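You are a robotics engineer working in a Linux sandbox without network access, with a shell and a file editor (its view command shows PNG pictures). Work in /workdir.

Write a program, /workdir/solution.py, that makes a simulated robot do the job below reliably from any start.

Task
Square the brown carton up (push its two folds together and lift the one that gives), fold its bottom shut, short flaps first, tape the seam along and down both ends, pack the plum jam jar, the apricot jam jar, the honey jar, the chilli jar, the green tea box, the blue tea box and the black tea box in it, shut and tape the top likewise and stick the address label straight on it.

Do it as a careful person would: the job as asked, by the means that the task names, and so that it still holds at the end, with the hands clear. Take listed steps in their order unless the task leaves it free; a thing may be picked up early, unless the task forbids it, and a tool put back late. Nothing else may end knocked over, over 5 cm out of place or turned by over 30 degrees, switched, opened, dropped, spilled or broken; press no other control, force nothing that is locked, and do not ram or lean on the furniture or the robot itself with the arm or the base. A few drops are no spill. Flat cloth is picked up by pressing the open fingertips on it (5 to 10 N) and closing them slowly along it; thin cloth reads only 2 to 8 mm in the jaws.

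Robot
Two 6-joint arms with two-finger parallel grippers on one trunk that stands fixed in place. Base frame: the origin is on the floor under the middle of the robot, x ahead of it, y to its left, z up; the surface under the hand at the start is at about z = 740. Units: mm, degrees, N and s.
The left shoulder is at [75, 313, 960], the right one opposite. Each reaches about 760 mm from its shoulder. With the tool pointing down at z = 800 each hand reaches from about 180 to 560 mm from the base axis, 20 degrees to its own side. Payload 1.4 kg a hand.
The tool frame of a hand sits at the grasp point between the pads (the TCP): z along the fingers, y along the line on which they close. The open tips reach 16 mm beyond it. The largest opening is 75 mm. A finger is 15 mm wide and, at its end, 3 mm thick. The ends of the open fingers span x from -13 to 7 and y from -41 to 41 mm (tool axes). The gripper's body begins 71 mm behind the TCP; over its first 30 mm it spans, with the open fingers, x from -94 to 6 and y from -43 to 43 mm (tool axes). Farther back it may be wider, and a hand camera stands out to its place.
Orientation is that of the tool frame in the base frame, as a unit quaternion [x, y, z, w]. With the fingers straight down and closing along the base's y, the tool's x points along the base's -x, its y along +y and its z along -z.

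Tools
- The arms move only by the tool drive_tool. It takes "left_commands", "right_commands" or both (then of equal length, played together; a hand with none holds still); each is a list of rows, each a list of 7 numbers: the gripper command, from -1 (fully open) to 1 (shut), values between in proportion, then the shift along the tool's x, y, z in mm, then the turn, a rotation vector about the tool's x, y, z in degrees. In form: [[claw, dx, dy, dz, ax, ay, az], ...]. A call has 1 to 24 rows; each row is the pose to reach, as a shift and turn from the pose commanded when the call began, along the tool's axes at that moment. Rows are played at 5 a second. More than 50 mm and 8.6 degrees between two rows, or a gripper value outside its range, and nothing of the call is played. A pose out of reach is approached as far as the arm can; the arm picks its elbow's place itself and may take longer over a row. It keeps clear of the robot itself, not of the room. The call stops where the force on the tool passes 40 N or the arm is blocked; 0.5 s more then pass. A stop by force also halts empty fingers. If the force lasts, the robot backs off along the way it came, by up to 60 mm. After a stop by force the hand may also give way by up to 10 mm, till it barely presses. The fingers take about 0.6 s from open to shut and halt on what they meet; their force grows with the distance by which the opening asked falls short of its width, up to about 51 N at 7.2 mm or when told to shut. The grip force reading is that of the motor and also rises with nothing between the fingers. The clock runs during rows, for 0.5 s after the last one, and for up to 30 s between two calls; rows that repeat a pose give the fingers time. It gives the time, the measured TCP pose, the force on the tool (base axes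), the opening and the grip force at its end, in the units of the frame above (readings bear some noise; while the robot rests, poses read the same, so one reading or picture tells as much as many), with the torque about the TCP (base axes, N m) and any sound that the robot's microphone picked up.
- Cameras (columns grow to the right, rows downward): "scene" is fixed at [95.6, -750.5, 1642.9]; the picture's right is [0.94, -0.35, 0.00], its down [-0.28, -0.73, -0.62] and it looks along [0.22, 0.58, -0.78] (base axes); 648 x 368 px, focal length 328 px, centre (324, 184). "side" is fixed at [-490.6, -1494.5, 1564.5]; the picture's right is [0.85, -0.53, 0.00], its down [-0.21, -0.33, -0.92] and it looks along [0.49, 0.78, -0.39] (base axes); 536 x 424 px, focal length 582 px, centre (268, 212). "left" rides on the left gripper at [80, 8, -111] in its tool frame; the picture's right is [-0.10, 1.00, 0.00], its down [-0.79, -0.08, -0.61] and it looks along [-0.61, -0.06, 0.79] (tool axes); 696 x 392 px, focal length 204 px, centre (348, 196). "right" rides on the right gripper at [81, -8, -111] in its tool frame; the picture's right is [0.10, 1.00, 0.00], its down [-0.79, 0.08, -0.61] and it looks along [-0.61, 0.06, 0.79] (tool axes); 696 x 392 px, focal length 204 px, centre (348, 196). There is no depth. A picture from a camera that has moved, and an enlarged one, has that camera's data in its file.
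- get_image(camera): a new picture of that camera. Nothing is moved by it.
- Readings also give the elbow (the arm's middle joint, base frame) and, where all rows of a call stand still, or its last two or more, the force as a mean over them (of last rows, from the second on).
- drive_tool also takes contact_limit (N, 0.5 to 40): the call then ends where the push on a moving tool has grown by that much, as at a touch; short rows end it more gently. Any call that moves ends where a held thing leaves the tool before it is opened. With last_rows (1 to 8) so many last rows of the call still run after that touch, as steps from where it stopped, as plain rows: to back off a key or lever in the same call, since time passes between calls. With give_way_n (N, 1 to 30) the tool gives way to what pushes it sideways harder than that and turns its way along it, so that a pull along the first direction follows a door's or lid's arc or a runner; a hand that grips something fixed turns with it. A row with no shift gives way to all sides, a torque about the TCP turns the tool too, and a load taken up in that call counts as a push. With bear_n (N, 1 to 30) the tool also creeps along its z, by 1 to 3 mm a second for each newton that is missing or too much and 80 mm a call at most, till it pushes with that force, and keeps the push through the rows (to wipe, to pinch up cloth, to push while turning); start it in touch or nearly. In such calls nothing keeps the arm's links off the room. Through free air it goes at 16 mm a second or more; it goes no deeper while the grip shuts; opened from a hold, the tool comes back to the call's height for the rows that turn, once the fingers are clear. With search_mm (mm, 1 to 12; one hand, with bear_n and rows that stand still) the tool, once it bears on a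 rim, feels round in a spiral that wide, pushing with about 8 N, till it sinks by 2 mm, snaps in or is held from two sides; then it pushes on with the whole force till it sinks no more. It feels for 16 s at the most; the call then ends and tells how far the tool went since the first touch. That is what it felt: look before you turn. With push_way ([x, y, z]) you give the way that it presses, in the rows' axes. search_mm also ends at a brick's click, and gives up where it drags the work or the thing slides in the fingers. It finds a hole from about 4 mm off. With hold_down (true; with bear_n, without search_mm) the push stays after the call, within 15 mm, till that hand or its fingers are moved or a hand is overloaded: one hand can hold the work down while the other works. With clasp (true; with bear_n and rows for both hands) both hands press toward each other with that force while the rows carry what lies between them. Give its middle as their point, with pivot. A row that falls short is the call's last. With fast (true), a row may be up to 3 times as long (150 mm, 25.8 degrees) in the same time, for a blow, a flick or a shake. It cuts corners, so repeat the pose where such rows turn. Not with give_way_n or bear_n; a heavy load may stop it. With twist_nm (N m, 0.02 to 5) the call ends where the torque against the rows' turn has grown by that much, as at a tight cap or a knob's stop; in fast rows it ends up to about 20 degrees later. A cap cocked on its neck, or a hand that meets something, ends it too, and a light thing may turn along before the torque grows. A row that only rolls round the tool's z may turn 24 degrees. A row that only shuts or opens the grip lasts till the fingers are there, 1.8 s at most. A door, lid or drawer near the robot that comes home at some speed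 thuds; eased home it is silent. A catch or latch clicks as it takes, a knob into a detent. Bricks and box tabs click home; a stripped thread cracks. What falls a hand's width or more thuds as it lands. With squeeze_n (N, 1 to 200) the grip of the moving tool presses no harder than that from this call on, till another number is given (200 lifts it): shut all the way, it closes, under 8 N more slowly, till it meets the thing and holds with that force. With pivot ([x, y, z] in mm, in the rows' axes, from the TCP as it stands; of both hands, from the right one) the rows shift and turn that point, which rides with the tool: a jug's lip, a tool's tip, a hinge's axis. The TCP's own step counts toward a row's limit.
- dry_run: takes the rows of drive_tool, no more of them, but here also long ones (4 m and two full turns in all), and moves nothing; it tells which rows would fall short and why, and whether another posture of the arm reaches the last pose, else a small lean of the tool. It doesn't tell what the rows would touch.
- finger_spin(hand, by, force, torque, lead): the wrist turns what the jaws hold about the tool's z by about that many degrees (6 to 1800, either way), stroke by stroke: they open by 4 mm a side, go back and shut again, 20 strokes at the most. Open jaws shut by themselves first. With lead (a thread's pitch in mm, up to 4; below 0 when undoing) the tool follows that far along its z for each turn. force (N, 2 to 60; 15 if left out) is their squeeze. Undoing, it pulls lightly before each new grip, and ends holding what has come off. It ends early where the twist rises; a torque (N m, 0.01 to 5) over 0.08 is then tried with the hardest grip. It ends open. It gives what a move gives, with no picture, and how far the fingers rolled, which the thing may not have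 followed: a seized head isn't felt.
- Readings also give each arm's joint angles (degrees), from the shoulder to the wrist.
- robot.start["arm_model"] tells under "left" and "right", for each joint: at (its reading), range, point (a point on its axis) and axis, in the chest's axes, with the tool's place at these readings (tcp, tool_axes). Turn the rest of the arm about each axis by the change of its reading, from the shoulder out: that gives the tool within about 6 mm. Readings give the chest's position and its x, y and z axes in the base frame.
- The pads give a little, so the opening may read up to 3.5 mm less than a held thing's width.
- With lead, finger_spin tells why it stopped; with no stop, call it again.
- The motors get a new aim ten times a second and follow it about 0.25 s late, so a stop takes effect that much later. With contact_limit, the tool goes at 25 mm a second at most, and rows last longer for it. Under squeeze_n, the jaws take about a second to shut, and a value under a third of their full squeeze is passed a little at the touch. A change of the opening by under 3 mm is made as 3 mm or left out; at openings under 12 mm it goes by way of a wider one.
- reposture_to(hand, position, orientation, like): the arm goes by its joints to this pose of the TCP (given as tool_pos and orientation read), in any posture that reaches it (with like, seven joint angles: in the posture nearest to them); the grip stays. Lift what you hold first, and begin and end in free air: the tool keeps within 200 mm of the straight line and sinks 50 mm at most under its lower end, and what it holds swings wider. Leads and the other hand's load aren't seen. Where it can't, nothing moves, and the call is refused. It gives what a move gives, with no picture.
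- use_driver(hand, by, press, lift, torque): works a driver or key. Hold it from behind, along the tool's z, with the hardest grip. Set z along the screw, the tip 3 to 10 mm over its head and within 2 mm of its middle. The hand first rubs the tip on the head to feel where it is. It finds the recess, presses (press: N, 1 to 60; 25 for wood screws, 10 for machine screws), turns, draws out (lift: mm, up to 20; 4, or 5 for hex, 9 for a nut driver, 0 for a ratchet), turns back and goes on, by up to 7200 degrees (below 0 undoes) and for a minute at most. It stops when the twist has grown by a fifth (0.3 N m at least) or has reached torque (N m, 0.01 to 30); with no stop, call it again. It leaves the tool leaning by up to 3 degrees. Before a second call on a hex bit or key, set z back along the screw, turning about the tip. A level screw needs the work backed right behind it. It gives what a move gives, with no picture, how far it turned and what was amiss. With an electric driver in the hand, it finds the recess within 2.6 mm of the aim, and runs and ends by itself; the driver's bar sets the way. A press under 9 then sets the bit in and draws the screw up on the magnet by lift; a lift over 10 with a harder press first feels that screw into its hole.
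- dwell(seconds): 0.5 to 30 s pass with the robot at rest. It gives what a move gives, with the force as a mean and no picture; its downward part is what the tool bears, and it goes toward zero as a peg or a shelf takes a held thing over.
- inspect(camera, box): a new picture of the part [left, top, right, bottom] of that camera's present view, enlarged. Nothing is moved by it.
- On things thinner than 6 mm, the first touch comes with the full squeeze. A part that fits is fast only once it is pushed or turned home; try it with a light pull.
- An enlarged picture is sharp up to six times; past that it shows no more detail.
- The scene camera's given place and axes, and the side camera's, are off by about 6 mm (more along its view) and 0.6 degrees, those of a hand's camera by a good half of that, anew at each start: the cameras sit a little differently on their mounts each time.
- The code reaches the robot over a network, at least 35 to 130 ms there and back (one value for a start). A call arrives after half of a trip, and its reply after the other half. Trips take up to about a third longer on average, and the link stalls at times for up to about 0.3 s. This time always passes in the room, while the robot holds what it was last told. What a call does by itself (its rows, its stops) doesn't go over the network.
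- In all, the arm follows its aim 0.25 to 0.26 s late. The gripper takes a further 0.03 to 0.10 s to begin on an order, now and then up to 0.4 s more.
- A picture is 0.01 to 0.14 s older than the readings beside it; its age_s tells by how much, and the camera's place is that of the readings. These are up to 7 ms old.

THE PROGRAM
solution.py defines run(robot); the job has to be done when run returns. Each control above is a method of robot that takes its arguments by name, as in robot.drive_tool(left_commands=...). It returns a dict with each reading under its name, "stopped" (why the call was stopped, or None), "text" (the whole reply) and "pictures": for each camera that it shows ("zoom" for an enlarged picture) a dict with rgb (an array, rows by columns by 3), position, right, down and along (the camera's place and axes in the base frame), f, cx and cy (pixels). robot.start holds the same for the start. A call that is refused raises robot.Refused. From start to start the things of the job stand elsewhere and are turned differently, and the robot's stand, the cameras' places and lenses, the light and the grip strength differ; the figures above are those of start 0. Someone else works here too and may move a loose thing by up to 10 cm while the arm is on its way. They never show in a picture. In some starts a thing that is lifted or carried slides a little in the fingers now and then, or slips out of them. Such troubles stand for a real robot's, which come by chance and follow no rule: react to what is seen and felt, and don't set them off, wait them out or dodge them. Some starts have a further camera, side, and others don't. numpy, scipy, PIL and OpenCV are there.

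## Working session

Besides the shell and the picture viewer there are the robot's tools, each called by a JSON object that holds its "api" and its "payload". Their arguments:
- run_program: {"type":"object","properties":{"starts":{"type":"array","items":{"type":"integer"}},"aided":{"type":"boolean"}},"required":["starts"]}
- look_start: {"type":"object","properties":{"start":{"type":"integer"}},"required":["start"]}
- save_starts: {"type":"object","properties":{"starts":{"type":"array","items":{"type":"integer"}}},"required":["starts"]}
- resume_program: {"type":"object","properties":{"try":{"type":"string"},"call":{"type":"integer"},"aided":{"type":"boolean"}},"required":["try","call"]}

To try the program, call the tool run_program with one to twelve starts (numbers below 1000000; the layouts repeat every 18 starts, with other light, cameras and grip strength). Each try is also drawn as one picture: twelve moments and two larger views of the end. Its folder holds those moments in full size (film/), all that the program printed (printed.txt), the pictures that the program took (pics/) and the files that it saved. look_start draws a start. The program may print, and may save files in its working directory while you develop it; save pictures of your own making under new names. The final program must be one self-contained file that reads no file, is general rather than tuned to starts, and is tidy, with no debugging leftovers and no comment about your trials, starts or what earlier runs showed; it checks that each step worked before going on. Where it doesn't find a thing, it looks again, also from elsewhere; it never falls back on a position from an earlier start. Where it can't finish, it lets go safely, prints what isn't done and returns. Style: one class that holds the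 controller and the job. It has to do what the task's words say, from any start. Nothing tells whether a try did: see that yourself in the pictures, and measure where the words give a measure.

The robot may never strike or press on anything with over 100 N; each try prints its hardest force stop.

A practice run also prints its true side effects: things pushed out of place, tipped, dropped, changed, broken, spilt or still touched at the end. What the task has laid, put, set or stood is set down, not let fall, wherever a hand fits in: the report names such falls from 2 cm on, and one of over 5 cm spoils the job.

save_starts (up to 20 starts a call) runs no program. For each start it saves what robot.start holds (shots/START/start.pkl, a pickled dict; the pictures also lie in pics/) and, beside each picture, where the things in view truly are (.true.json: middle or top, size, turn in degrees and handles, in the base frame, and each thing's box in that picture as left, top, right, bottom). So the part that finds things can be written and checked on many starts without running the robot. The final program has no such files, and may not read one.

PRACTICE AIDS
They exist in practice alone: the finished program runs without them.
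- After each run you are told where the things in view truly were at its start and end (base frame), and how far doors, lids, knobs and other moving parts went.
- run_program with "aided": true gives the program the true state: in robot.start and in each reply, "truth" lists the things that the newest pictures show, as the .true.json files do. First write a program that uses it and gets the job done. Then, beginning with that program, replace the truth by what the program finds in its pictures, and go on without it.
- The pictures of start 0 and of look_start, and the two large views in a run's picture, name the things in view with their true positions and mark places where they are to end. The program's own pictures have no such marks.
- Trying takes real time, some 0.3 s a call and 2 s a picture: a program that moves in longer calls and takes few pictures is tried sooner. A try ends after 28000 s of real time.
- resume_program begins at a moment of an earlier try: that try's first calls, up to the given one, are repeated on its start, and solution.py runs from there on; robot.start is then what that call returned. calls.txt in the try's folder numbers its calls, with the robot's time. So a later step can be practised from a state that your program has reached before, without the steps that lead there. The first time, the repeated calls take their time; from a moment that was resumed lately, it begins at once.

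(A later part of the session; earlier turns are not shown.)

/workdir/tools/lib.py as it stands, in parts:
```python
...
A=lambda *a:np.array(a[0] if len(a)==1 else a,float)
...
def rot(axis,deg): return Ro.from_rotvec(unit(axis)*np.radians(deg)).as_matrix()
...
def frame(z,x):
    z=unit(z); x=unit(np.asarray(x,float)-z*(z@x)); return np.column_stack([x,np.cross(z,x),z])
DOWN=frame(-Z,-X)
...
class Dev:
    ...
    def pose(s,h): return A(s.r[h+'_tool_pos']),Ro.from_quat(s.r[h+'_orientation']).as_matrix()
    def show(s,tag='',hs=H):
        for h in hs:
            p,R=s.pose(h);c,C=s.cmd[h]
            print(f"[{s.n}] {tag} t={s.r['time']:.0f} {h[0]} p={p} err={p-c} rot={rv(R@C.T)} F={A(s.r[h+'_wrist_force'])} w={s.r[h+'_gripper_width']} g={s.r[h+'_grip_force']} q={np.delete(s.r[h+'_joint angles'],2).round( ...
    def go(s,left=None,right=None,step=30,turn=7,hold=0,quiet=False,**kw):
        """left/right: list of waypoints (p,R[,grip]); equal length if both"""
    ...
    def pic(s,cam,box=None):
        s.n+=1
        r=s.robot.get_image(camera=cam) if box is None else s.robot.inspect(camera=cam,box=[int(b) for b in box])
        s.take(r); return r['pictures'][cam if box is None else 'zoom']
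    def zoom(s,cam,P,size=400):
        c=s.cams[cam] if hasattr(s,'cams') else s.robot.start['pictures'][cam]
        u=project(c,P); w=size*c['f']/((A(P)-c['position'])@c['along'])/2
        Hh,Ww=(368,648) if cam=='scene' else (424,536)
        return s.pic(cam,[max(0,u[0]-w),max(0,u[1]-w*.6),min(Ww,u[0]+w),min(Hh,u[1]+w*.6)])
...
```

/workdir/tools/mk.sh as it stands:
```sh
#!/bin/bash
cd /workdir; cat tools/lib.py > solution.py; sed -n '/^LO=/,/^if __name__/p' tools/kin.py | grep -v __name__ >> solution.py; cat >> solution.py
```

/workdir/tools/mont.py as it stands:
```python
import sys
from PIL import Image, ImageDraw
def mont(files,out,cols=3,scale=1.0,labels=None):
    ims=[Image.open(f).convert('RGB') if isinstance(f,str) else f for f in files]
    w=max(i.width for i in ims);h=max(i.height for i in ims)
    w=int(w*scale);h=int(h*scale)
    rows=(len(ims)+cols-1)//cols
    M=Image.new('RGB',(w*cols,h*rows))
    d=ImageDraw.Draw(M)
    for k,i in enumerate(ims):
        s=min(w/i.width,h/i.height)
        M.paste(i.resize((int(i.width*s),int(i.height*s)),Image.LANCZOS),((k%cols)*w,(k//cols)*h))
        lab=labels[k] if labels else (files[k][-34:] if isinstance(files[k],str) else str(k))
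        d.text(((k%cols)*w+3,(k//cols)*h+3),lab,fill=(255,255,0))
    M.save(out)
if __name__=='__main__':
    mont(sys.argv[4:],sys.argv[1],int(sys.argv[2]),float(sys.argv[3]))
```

```bash
cd /workdir; python3 tools/mont.py view/a.png 3 1 runs/004_start12/pics/*zoom.png runs/004_start7/pics/*zoom.png
```

```text
(no output)
```

View /workdir/view/a.png

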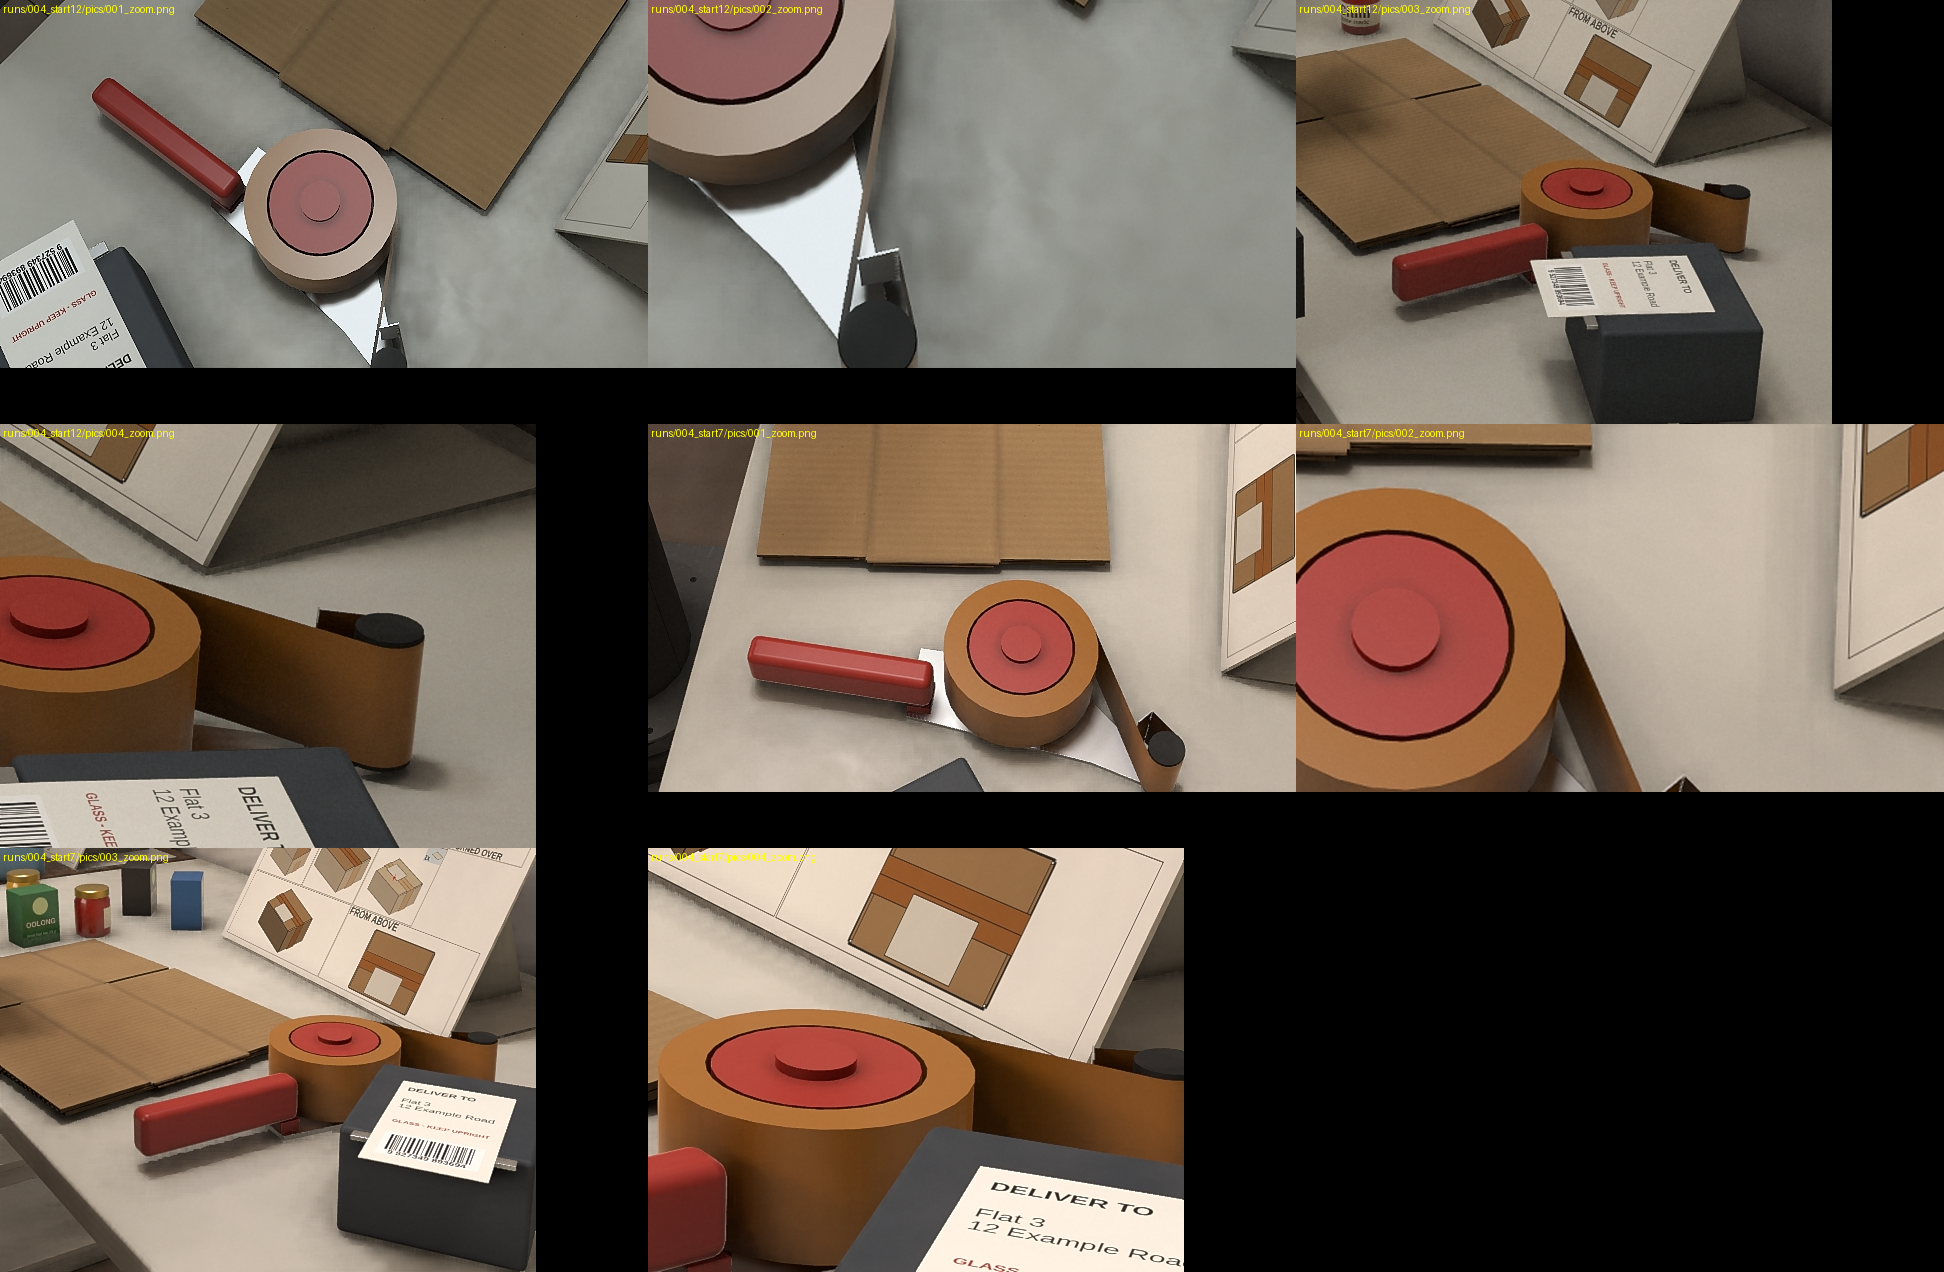

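```bash
cd /workdir; cat > tools/rect.py <<'E'
import json,numpy as np,cv2
from PIL import Image,ImageDraw
def load(f):
    c={k:(np.array(v) if isinstance(v,list) else v) for k,v in json.load(open(f[:-4]+'.json')).items()}
    c['rgb']=np.array(Image.open(f).convert('RGB')); return c
def project(c,P):
    d=np.asarray(P,float)-c['position']; z=d@c['along']
    return np.stack([c['cx']+c['f']*(d@c['right'])/z,c['cy']+c['f']*(d@c['down'])/z],-1)
def rect(c,x0,x1,y0,y1,z,s=2,grid=50,O=(0,0),a=0):
    xs=np.arange(x0,x1,1/s);ys=np.arange(y1,y0,-1/s)
    gx,gy=np.meshgrid(xs,ys);ca,sa=np.cos(np.radians(a)),np.sin(np.radians(a))
    P=np.stack([O[0]+gx*ca-gy*sa,O[1]+gx*sa+gy*ca,np.full_like(gx,z)],-1)
    u=(project(c,P)-.5).astype(np.float32)
    im=Image.fromarray(cv2.remap(c['rgb'],u[...,0],u[...,1],cv2.INTER_LINEAR));d=ImageDraw.Draw(im)
    if grid:
        for x in range(-(-x0//grid)*grid,x1,grid): d.line([((x-x0)*s,0),((x-x0)*s,im.height)],fill=(0,255,255));d.text(((x-x0)*s+2,12),str(x),fill=(255,255,0))
        for y in range(-(-y0//grid)*grid,y1,grid): d.line([(0,(y1-y)*s),(im.width,(y1-y)*s)],fill=(0,255,255));d.text((2,(y1-y)*s),str(y),fill=(255,255,0))
    return im
E
python3 - <<'E'
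import sys; sys.path.insert(0,'tools')
from rect import *; from mont import mont
c=load('runs/004_start7/pics/001_zoom.png'); c2=load('runs/002_start3/pics/006_zoom.png')
mont([rect(c,240,620,-420,-220,794,2.5,20),rect(c,240,620,-420,-220,743,2.5,20),rect(c2,-190,190,-100,100,794,2.5,20,(495,-274),-10),rect(c2,-190,190,-100,100,784,2.5,20,(495,-274),-10)],'view/a.png',2)
E
```

```text
(no output)
```

View /workdir/view/a.png

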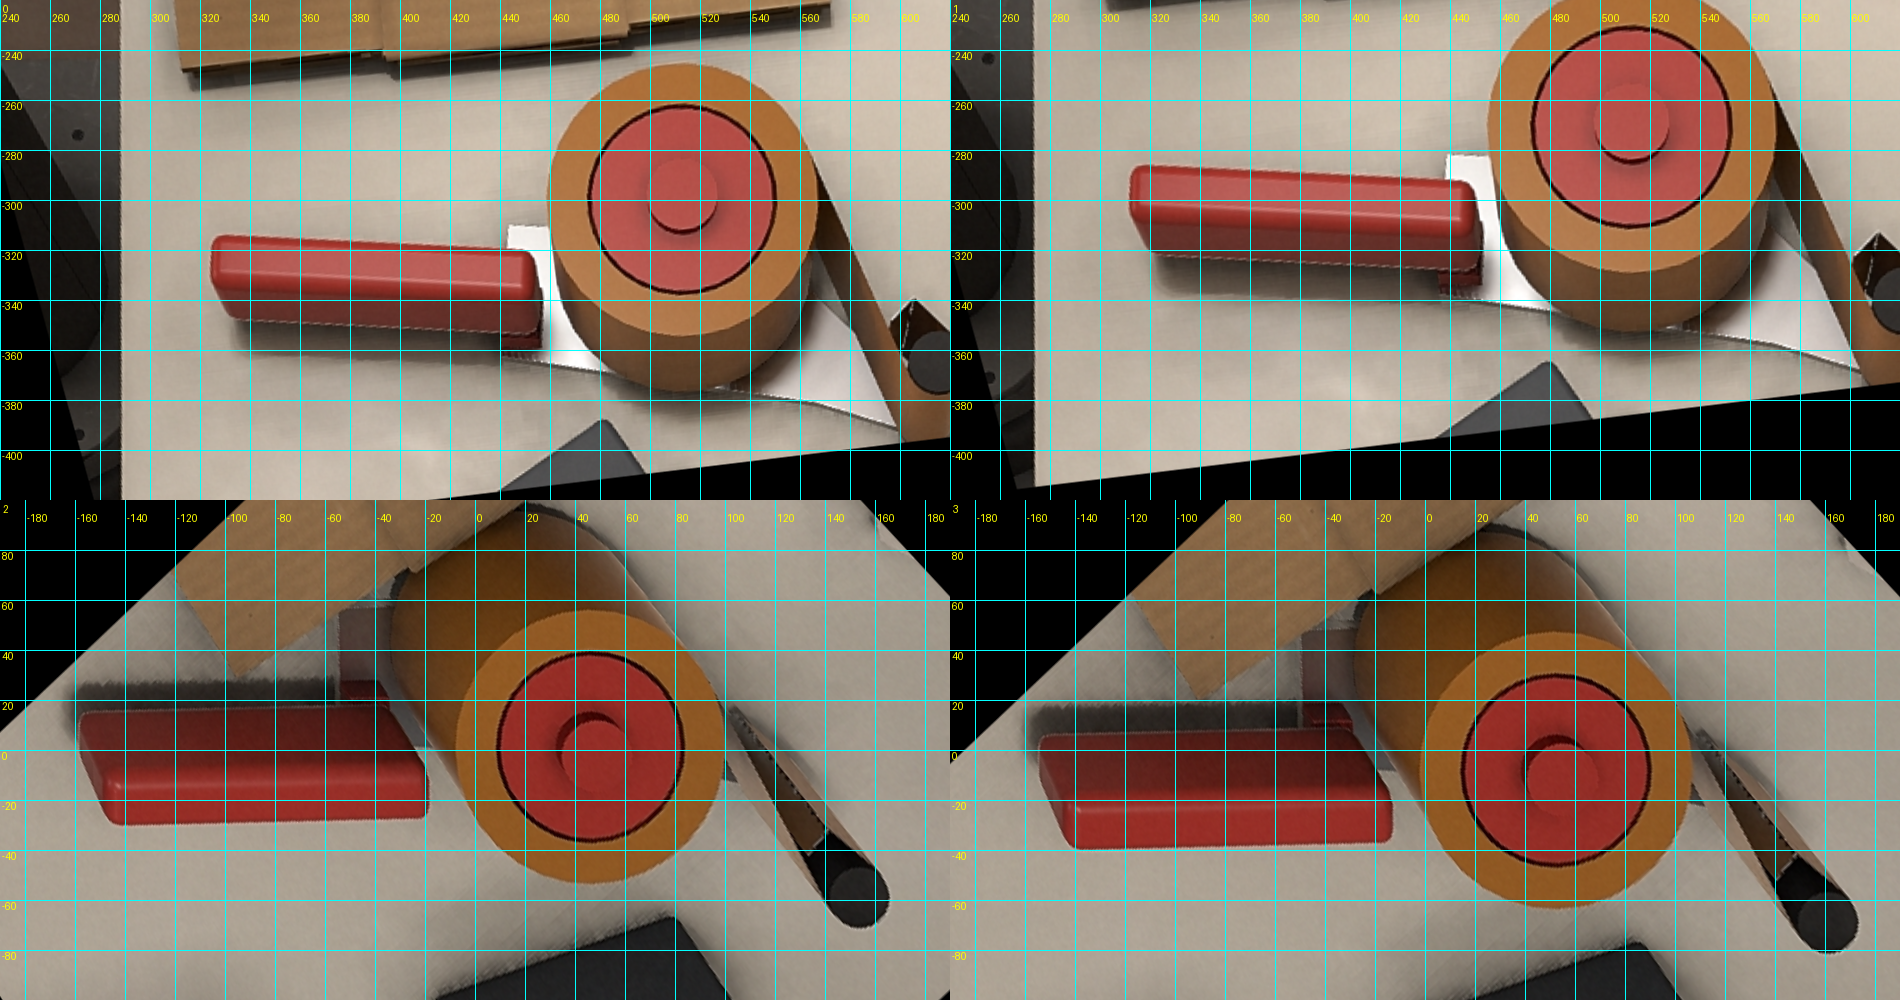

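```bash
cd /workdir
tools/mk.sh <<'E'
def run(robot):
    d=Dev(robot); out=[]
    P=A(380,-400,900)
    for R,g in((DOWN,-1),(frame(-Z,-Y),-1),(frame(-Z,-Y),1),(frame(-Z,Y),-1)):
        d.go(right=(P,R,g),hold=4)
        c=d.zoom('side',P+A(20,0,110),460); out.append((c,d.pose('right')))
    pickle.dump(out,open('hand.pkl','wb'))
    print(' '*2500)
E
```

```text
(no output)
```

{"api": "run_program", "payload": {"starts": [9]}}

```text
start 9: the program ran to its end; ended at 12 s after 9 calls; force stops 0; side effects: none; picture: runs/005_start9/film.png
truly, at the start (base frame, mm): brown carton middle [394.0, 58.0, 742.0], turned -81.0 degrees; plum jam jar middle [442.0, 315.0, 771.0], turned -98.0 degrees; brown carton inside top [350.0, 51.0, 828.0], turned -81.0 degrees; apricot jam jar middle [352.0, 262.0, 771.0], turned 178.0 degrees; honey jar middle [725.0, 286.0, 771.0], turned -7.0 degrees; chilli jar middle [485.0, 451.0, 771.0], turned -124.0 degrees; green tea box middle [629.0, 154.0, 774.0], turned -4.0 degrees; blue tea box middle [588.0, 372.0, 774.0], turned 74.0 degrees; black tea box middle [351.0, 364.0, 774.0], turned 4.0 degrees; address label middle [540.0, -483.0, 815.0], turned -63.0 degrees; brown carton back bottom flap middle [328.0, -125.0, 752.0], turned to 0.0 degrees (shut 90.0, open 0.0); brown carton front bottom flap middle [301.0, 43.0, 742.0], turned to 0.0 degrees (shut 90.0, open 0.0); brown carton right bottom flap middle [337.0, -159.0, 745.0], turned to -0.0 degrees (shut 90.0, open 0.0); brown carton left bottom flap middle [300.0, 79.0, 749.0], turned to 0.0 degrees (shut 90.0, open 0.0); brown carton back wall middle [420.0, -110.0, 752.0], turned to 178.0 degrees (shut 90.0, open 0.0); brown carton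 left wall middle [389.0, 93.0, 749.0], turned to 2.0 degrees (shut 90.0, open 0.0)
truly, at the end (base frame, mm): brown carton middle [394.0, 58.0, 742.0], turned -81.0 degrees; plum jam jar middle [442.0, 315.0, 771.0], turned -98.0 degrees; brown carton inside top [350.0, 51.0, 828.0], turned -81.0 degrees; apricot jam jar middle [352.0, 262.0, 771.0], turned 178.0 degrees; honey jar middle [725.0, 286.0, 771.0], turned -7.0 degrees; chilli jar middle [485.0, 451.0, 771.0], turned -124.0 degrees; green tea box middle [629.0, 154.0, 774.0], turned -4.0 degrees; blue tea box middle [588.0, 372.0, 774.0], turned 74.0 degrees; black tea box middle [351.0, 364.0, 774.0], turned 4.0 degrees; address label middle [540.0, -483.0, 815.0], turned -63.0 degrees; red tape gun middle [473.0, -296.0, 769.0], turned 2.0 degrees; label feeder middle [563.0, -471.0, 777.0], turned -63.0 degrees; brown carton right bottom flap middle [337.0, -159.0, 745.0], turned to -0.0 degrees (shut 90.0, open 0.0); brown carton back bottom flap middle [328.0, -125.0, 752.0], turned to 0.0 degrees (shut 90.0, open 0.0); brown carton back wall middle [420.0, -110.0, 752.0], turned to 178.0 degrees (shut 90.0, open 0.0); brown carton left wall middle [389.0, 93.0, 749.0], turned to 2.0 degrees (shut 90.0, open 0.0)
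truly, parts that move: brown carton back bottom flap turns from 90 (shut) to 0 (open) degrees: 0 at the start, 0 to 0 on the way, 0 at the end; brown carton front bottom flap turns from 90 (shut) to 0 (open) degrees: 0 at the start, 0 to 0 on the way, 0 at the end; brown carton right bottom flap turns from 90 (shut) to 0 (open) degrees: -0 at the start, -0 to -0 on the way, -0 at the end; brown carton left bottom flap turns from 90 (shut) to 0 (open) degrees: 0 at the start, 0 to 0 on the way, 0 at the end; brown carton back wall turns from 90 (shut) to 0 (open) degrees: 178 at the start, 178 to 178 on the way, 178 at the end; brown carton left wall turns from 90 (shut) to 0 (open) degrees: 2 at the start, 2 to 2 on the way, 2 at the end
```

```bash
cd /workdir; cat >> tools/rect.py <<'E'
def rect3(c,O,ex,ey,x0,x1,y0,y1,s=2,grid=20):
    xs=np.arange(x0,x1,1/s);ys=np.arange(y1,y0,-1/s)
    gx,gy=np.meshgrid(xs,ys)
    P=np.asarray(O)+gx[...,None]*np.asarray(ex)+gy[...,None]*np.asarray(ey)
    u=(project(c,P)-.5).astype(np.float32)
    im=Image.fromarray(cv2.remap(c['rgb'],u[...,0],u[...,1],cv2.INTER_LINEAR));d=ImageDraw.Draw(im,'RGBA')
    if grid:
        for x in range(-(-x0//grid)*grid,x1,grid): d.line([((x-x0)*s,0),((x-x0)*s,im.height)],fill=(0,255,255,90));d.text(((x-x0)*s+2,12),str(x),fill=(255,255,0))
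        for y in range(-(-y0//grid)*grid,y1,grid): d.line([(0,(y1-y)*s),(im.width,(y1-y)*s)],fill=(0,255,255,90));d.text((2,(y1-y)*s),str(y),fill=(255,255,0))
    return im
E
python3 - <<'E'
import sys,pickle; sys.path.insert(0,'tools')
from rect import *; from mont import mont
o=pickle.load(open('runs/005_start9/hand.pkl','rb'));ims=[]
for k,(c,(p,R)) in enumerate(o):
    c['rgb']=(255*(c['rgb']/255)**.55).astype('uint8')
    ims.append(rect3(c,p,R[:,0 if k==0 else 1],-R[:,2],-140,140,-30,290,2.2))
mont(ims[:3],'view/a.png',3)
E
```

```text
(no output)
```

View /workdir/view/a.png

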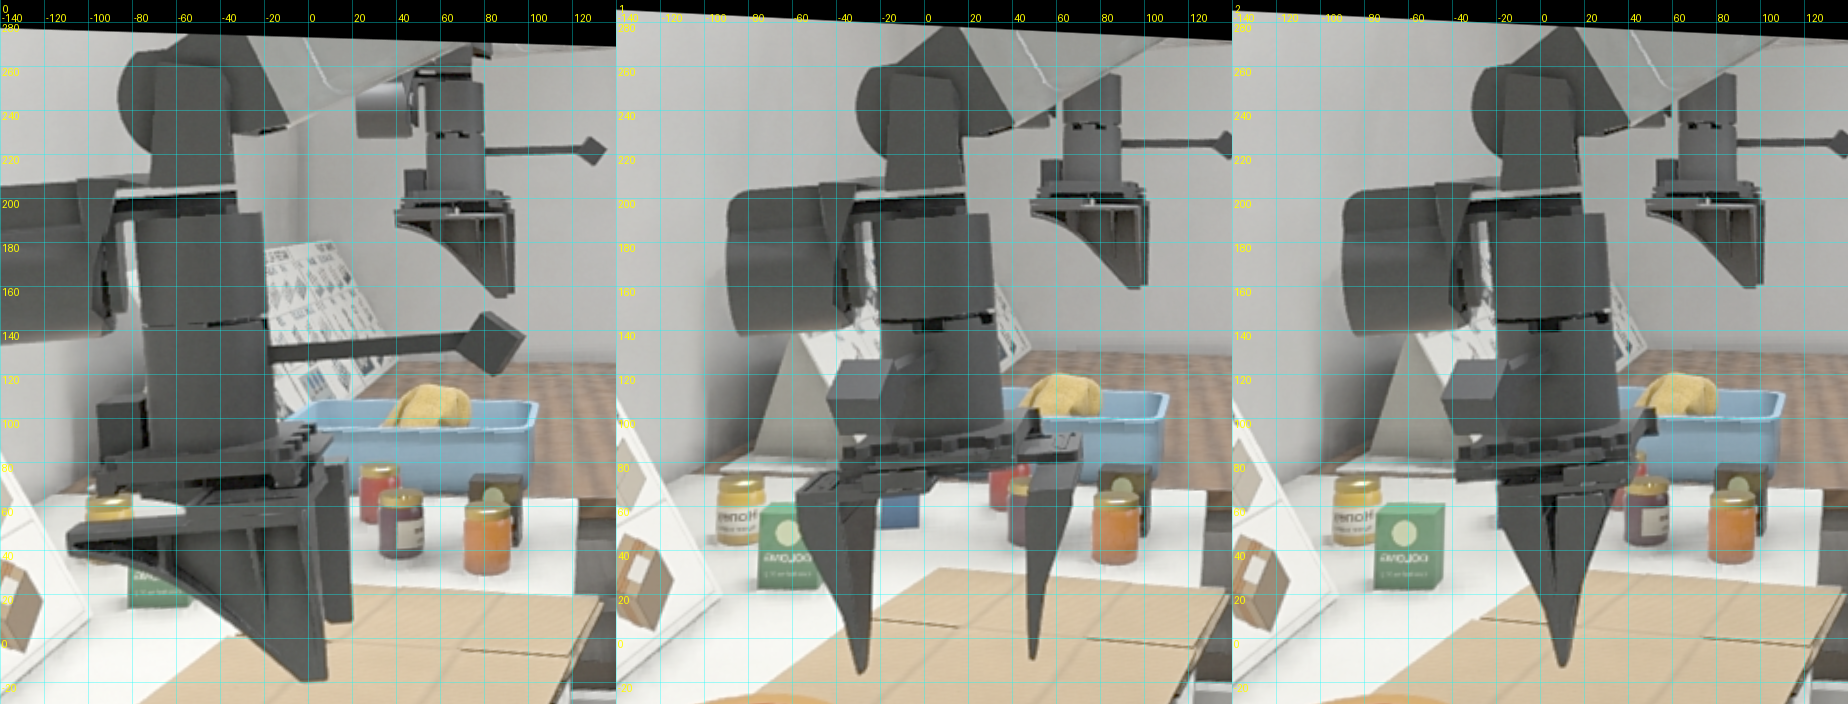

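```bash
cd /workdir
python3 - <<'E'
import sys,pickle; sys.path.insert(0,'tools')
from rect import *; from mont import mont
ims=[]
for i in range(18):
    c=load(f'shots/{i}/pics/000_scene.png')
    ims.append(rect3(c,(0,0,740),(0,-1,0),(1,0,0),-650,750,100,950,.46,100))
mont(ims,'view/a.png',3)
E
```

```text
(no output)
```

View /workdir/view/a.png

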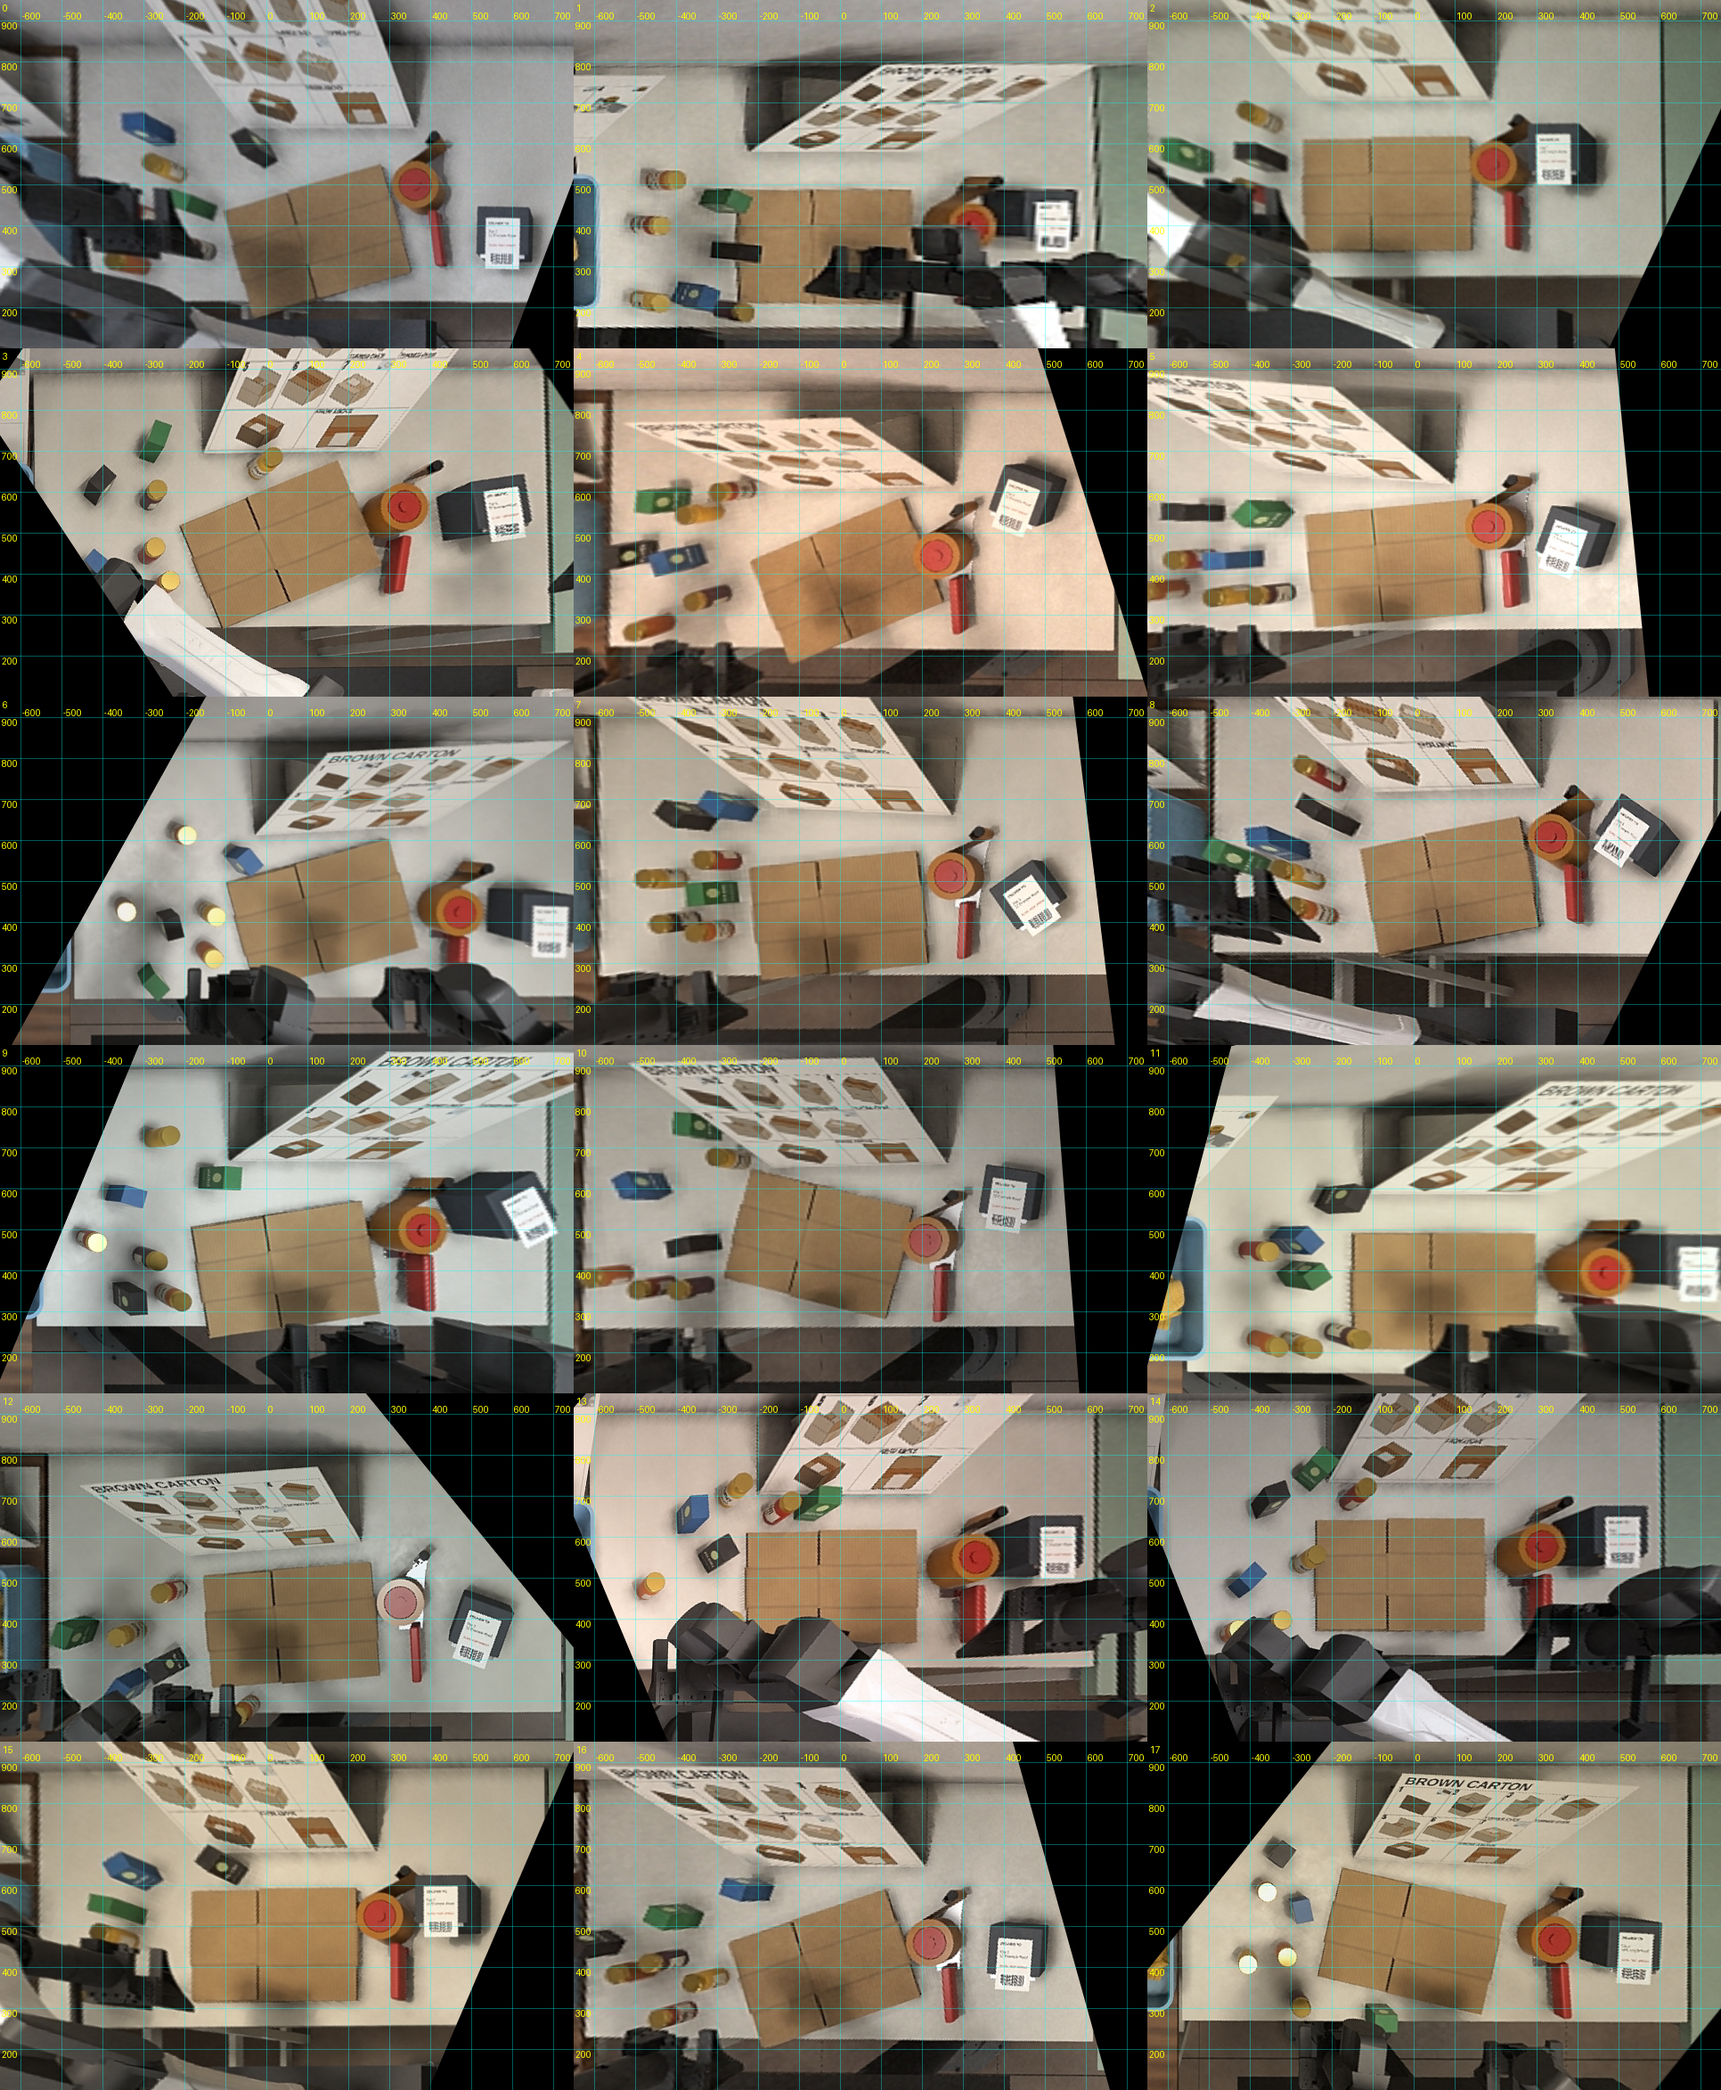

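```bash
cd /workdir
cat >> tools/lib.py <<'E'
def carton_frame(d):
    t=d.truth['brown carton inside']; a=np.radians(t['yaw']+90)
    v=A(np.cos(a),np.sin(a),0); u=np.cross(Z,v); O=A(t['top'])+44.6*v; O[2]=740
    return O,u,v
def settle(d,tol=1.5,n=3,**tg):
    for i in range(n):
        mv={}
        for h,(p,R) in tg.items():
            q,Q=d.pose(h); c,C=d.cmd[h]
            if np.linalg.norm(p-q)>tol: mv[h]=(c+(p-q),R@Q.T@C)
        if not mv: break
        d.go(**mv,quiet=True)
    d.show('settled',list(tg))
def angles(d):
    print('   ',{n[13:].replace(' flap',''):t['now'] for n,t in d.truth.items() if 'now' in t and 'carton' in n}, {k:d.truth.get('brown carton',{}).get(k) for k in('centre','yaw','tilt')})
E
tools/mk.sh <<'E'
def run(robot):
    d=Dev(robot); O,u,v=carton_frame(d)
    RL=rot(v,-20)@frame(-Z,-v); RR=rot(v,15)@frame(-Z,-v)
    tip=lambda P,R:P-16*R[:,2]
    PL=O+132*u; PR=O-300*u-25*v
    d.go(left=(tip(PL+90*Z,RL),RL,1),right=(tip(PR+90*Z,RR),RR,1))
    settle(d,left=(tip(PL+30*Z,RL),RL),right=(tip(PR+30*Z,RR),RR))
    d.pic('left'); d.pic('right')
    for h in H:
        d.go(**{h:(d.cmd[h][0]-45*Z,None)},step=4,contact_limit=4)
    d.zoom('side',O-100*u+60*Z,600)
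    d.go(left=(d.cmd['left'][0]-12*u,None),right=(d.cmd['right'][0]+12*u,None),step=4); 
    d.zoom('side',O-100*u+60*Z,600); angles(d)
    c0=d.cmd['right'][0]
    for th in (10,20,35,50,70,90,100):
        t=np.radians(th)
        d.go(right=(c0+u*(170*(1-np.cos(t))+6)+Z*(165*np.sin(t)-4),None),step=10)
        d.zoom('side',O-100*u+60*Z,600); angles(d); d.show('',['left'])
    d.go(right=(d.cmd['right'][0]-120*u,None),step=10)
    d.zoom('side',O-100*u+60*Z,600); angles(d)
    robot.dwell(seconds=5);d.zoom('side',O-100*u+60*Z,600); angles(d)
    print(' '*2500)
E
```

```text
(no output)
```

{"api": "run_program", "payload": {"starts": [9], "aided": true}}

```text
start 9: the program ran to its end; ended at 32 s after 29 calls; force stops 0; side effects: none; picture: runs/006_start9/film.png
truly, at the start (base frame, mm): brown carton middle [394.0, 58.0, 742.0], turned -81.0 degrees; plum jam jar middle [442.0, 315.0, 771.0], turned -98.0 degrees; brown carton inside top [350.0, 51.0, 828.0], turned -81.0 degrees; apricot jam jar middle [352.0, 262.0, 771.0], turned 178.0 degrees; honey jar middle [725.0, 286.0, 771.0], turned -7.0 degrees; chilli jar middle [485.0, 451.0, 771.0], turned -124.0 degrees; green tea box middle [629.0, 154.0, 774.0], turned -4.0 degrees; blue tea box middle [588.0, 372.0, 774.0], turned 74.0 degrees; black tea box middle [351.0, 364.0, 774.0], turned 4.0 degrees; address label middle [540.0, -483.0, 815.0], turned -63.0 degrees; brown carton back bottom flap middle [328.0, -125.0, 752.0], turned to 0.0 degrees (shut 90.0, open 0.0); brown carton front bottom flap middle [301.0, 43.0, 742.0], turned to 0.0 degrees (shut 90.0, open 0.0); brown carton right bottom flap middle [337.0, -159.0, 745.0], turned to -0.0 degrees (shut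 90.0, open 0.0); brown carton left bottom flap middle [300.0, 79.0, 749.0], turned to 0.0 degrees (shut 90.0, open 0.0); brown carton back wall middle [420.0, -110.0, 752.0], turned to 178.0 degrees (shut 90.0, open 0.0); brown carton left wall middle [389.0, 93.0, 749.0], turned to 2.0 degrees (shut 90.0, open 0.0)
truly, at the end (base frame, mm): brown carton middle [394.0, 58.0, 742.0], turned -81.0 degrees; plum jam jar middle [442.0, 315.0, 771.0], turned -98.0 degrees; brown carton inside top [350.0, 51.0, 828.0], turned -81.0 degrees; apricot jam jar middle [352.0, 262.0, 771.0], turned 178.0 degrees; honey jar middle [725.0, 286.0, 771.0], turned -7.0 degrees; chilli jar middle [485.0, 451.0, 771.0], turned -124.0 degrees; green tea box middle [629.0, 154.0, 774.0], turned -4.0 degrees; blue tea box middle [588.0, 372.0, 774.0], turned 74.0 degrees; black tea box middle [351.0, 364.0, 774.0], turned 4.0 degrees; address label middle [540.0, -483.0, 815.0], turned -63.0 degrees; brown carton left wall middle [389.0, 93.0, 749.0], turned to 2.0 degrees (shut 90.0, open 0.0); brown carton left top flap middle [478.0, 107.0, 749.0], turned to 0.0 degrees (shut 90.0, open 0.0); brown carton left bottom flap middle [300.0, 79.0, 749.0], turned to 0.0 degrees (shut 90.0, open 0.0); brown carton front top flap middle [487.0, 72.0, 742.0], turned to 0.0 degrees (shut 90.0, open 0.0); brown carton front bottom flap middle [301.0, 43.0, 742.0], turned to 0.0 degrees (shut 90.0, open 0.0); brown carton back wall middle [420.0, -110.0, 752.0], turned to 178.0 degrees (shut 90.0, open 0.0)
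truly, parts that move: brown carton back bottom flap turns from 90 (shut) to 0 (open) degrees: 0 at the start, 0 to 0 on the way, 0 at the end; brown carton front bottom flap turns from 90 (shut) to 0 (open) degrees: 0 at the start, 0 to 0 on the way, 0 at the end; brown carton right bottom flap turns from 90 (shut) to 0 (open) degrees: -0 at the start, -0 to -0 on the way, -0 at the end; brown carton left bottom flap turns from 90 (shut) to 0 (open) degrees: 0 at the start, 0 to 0 on the way, 0 at the end; brown carton back wall turns from 90 (shut) to 0 (open) degrees: 178 at the start, 178 to 178 on the way, 178 at the end; brown carton left wall turns from 90 (shut) to 0 (open) degrees: 2 at the start, 2 to 2 on the way, 2 at the end; brown carton left top flap turns from 90 (shut) to 0 (open) degrees: 0 at the start, 0 to 0 on the way, 0 at the end; brown carton right wall turns from 90 (shut) to 0 (open) degrees: 2 at the start, 2 to 2 on the way, 2 at the end
```

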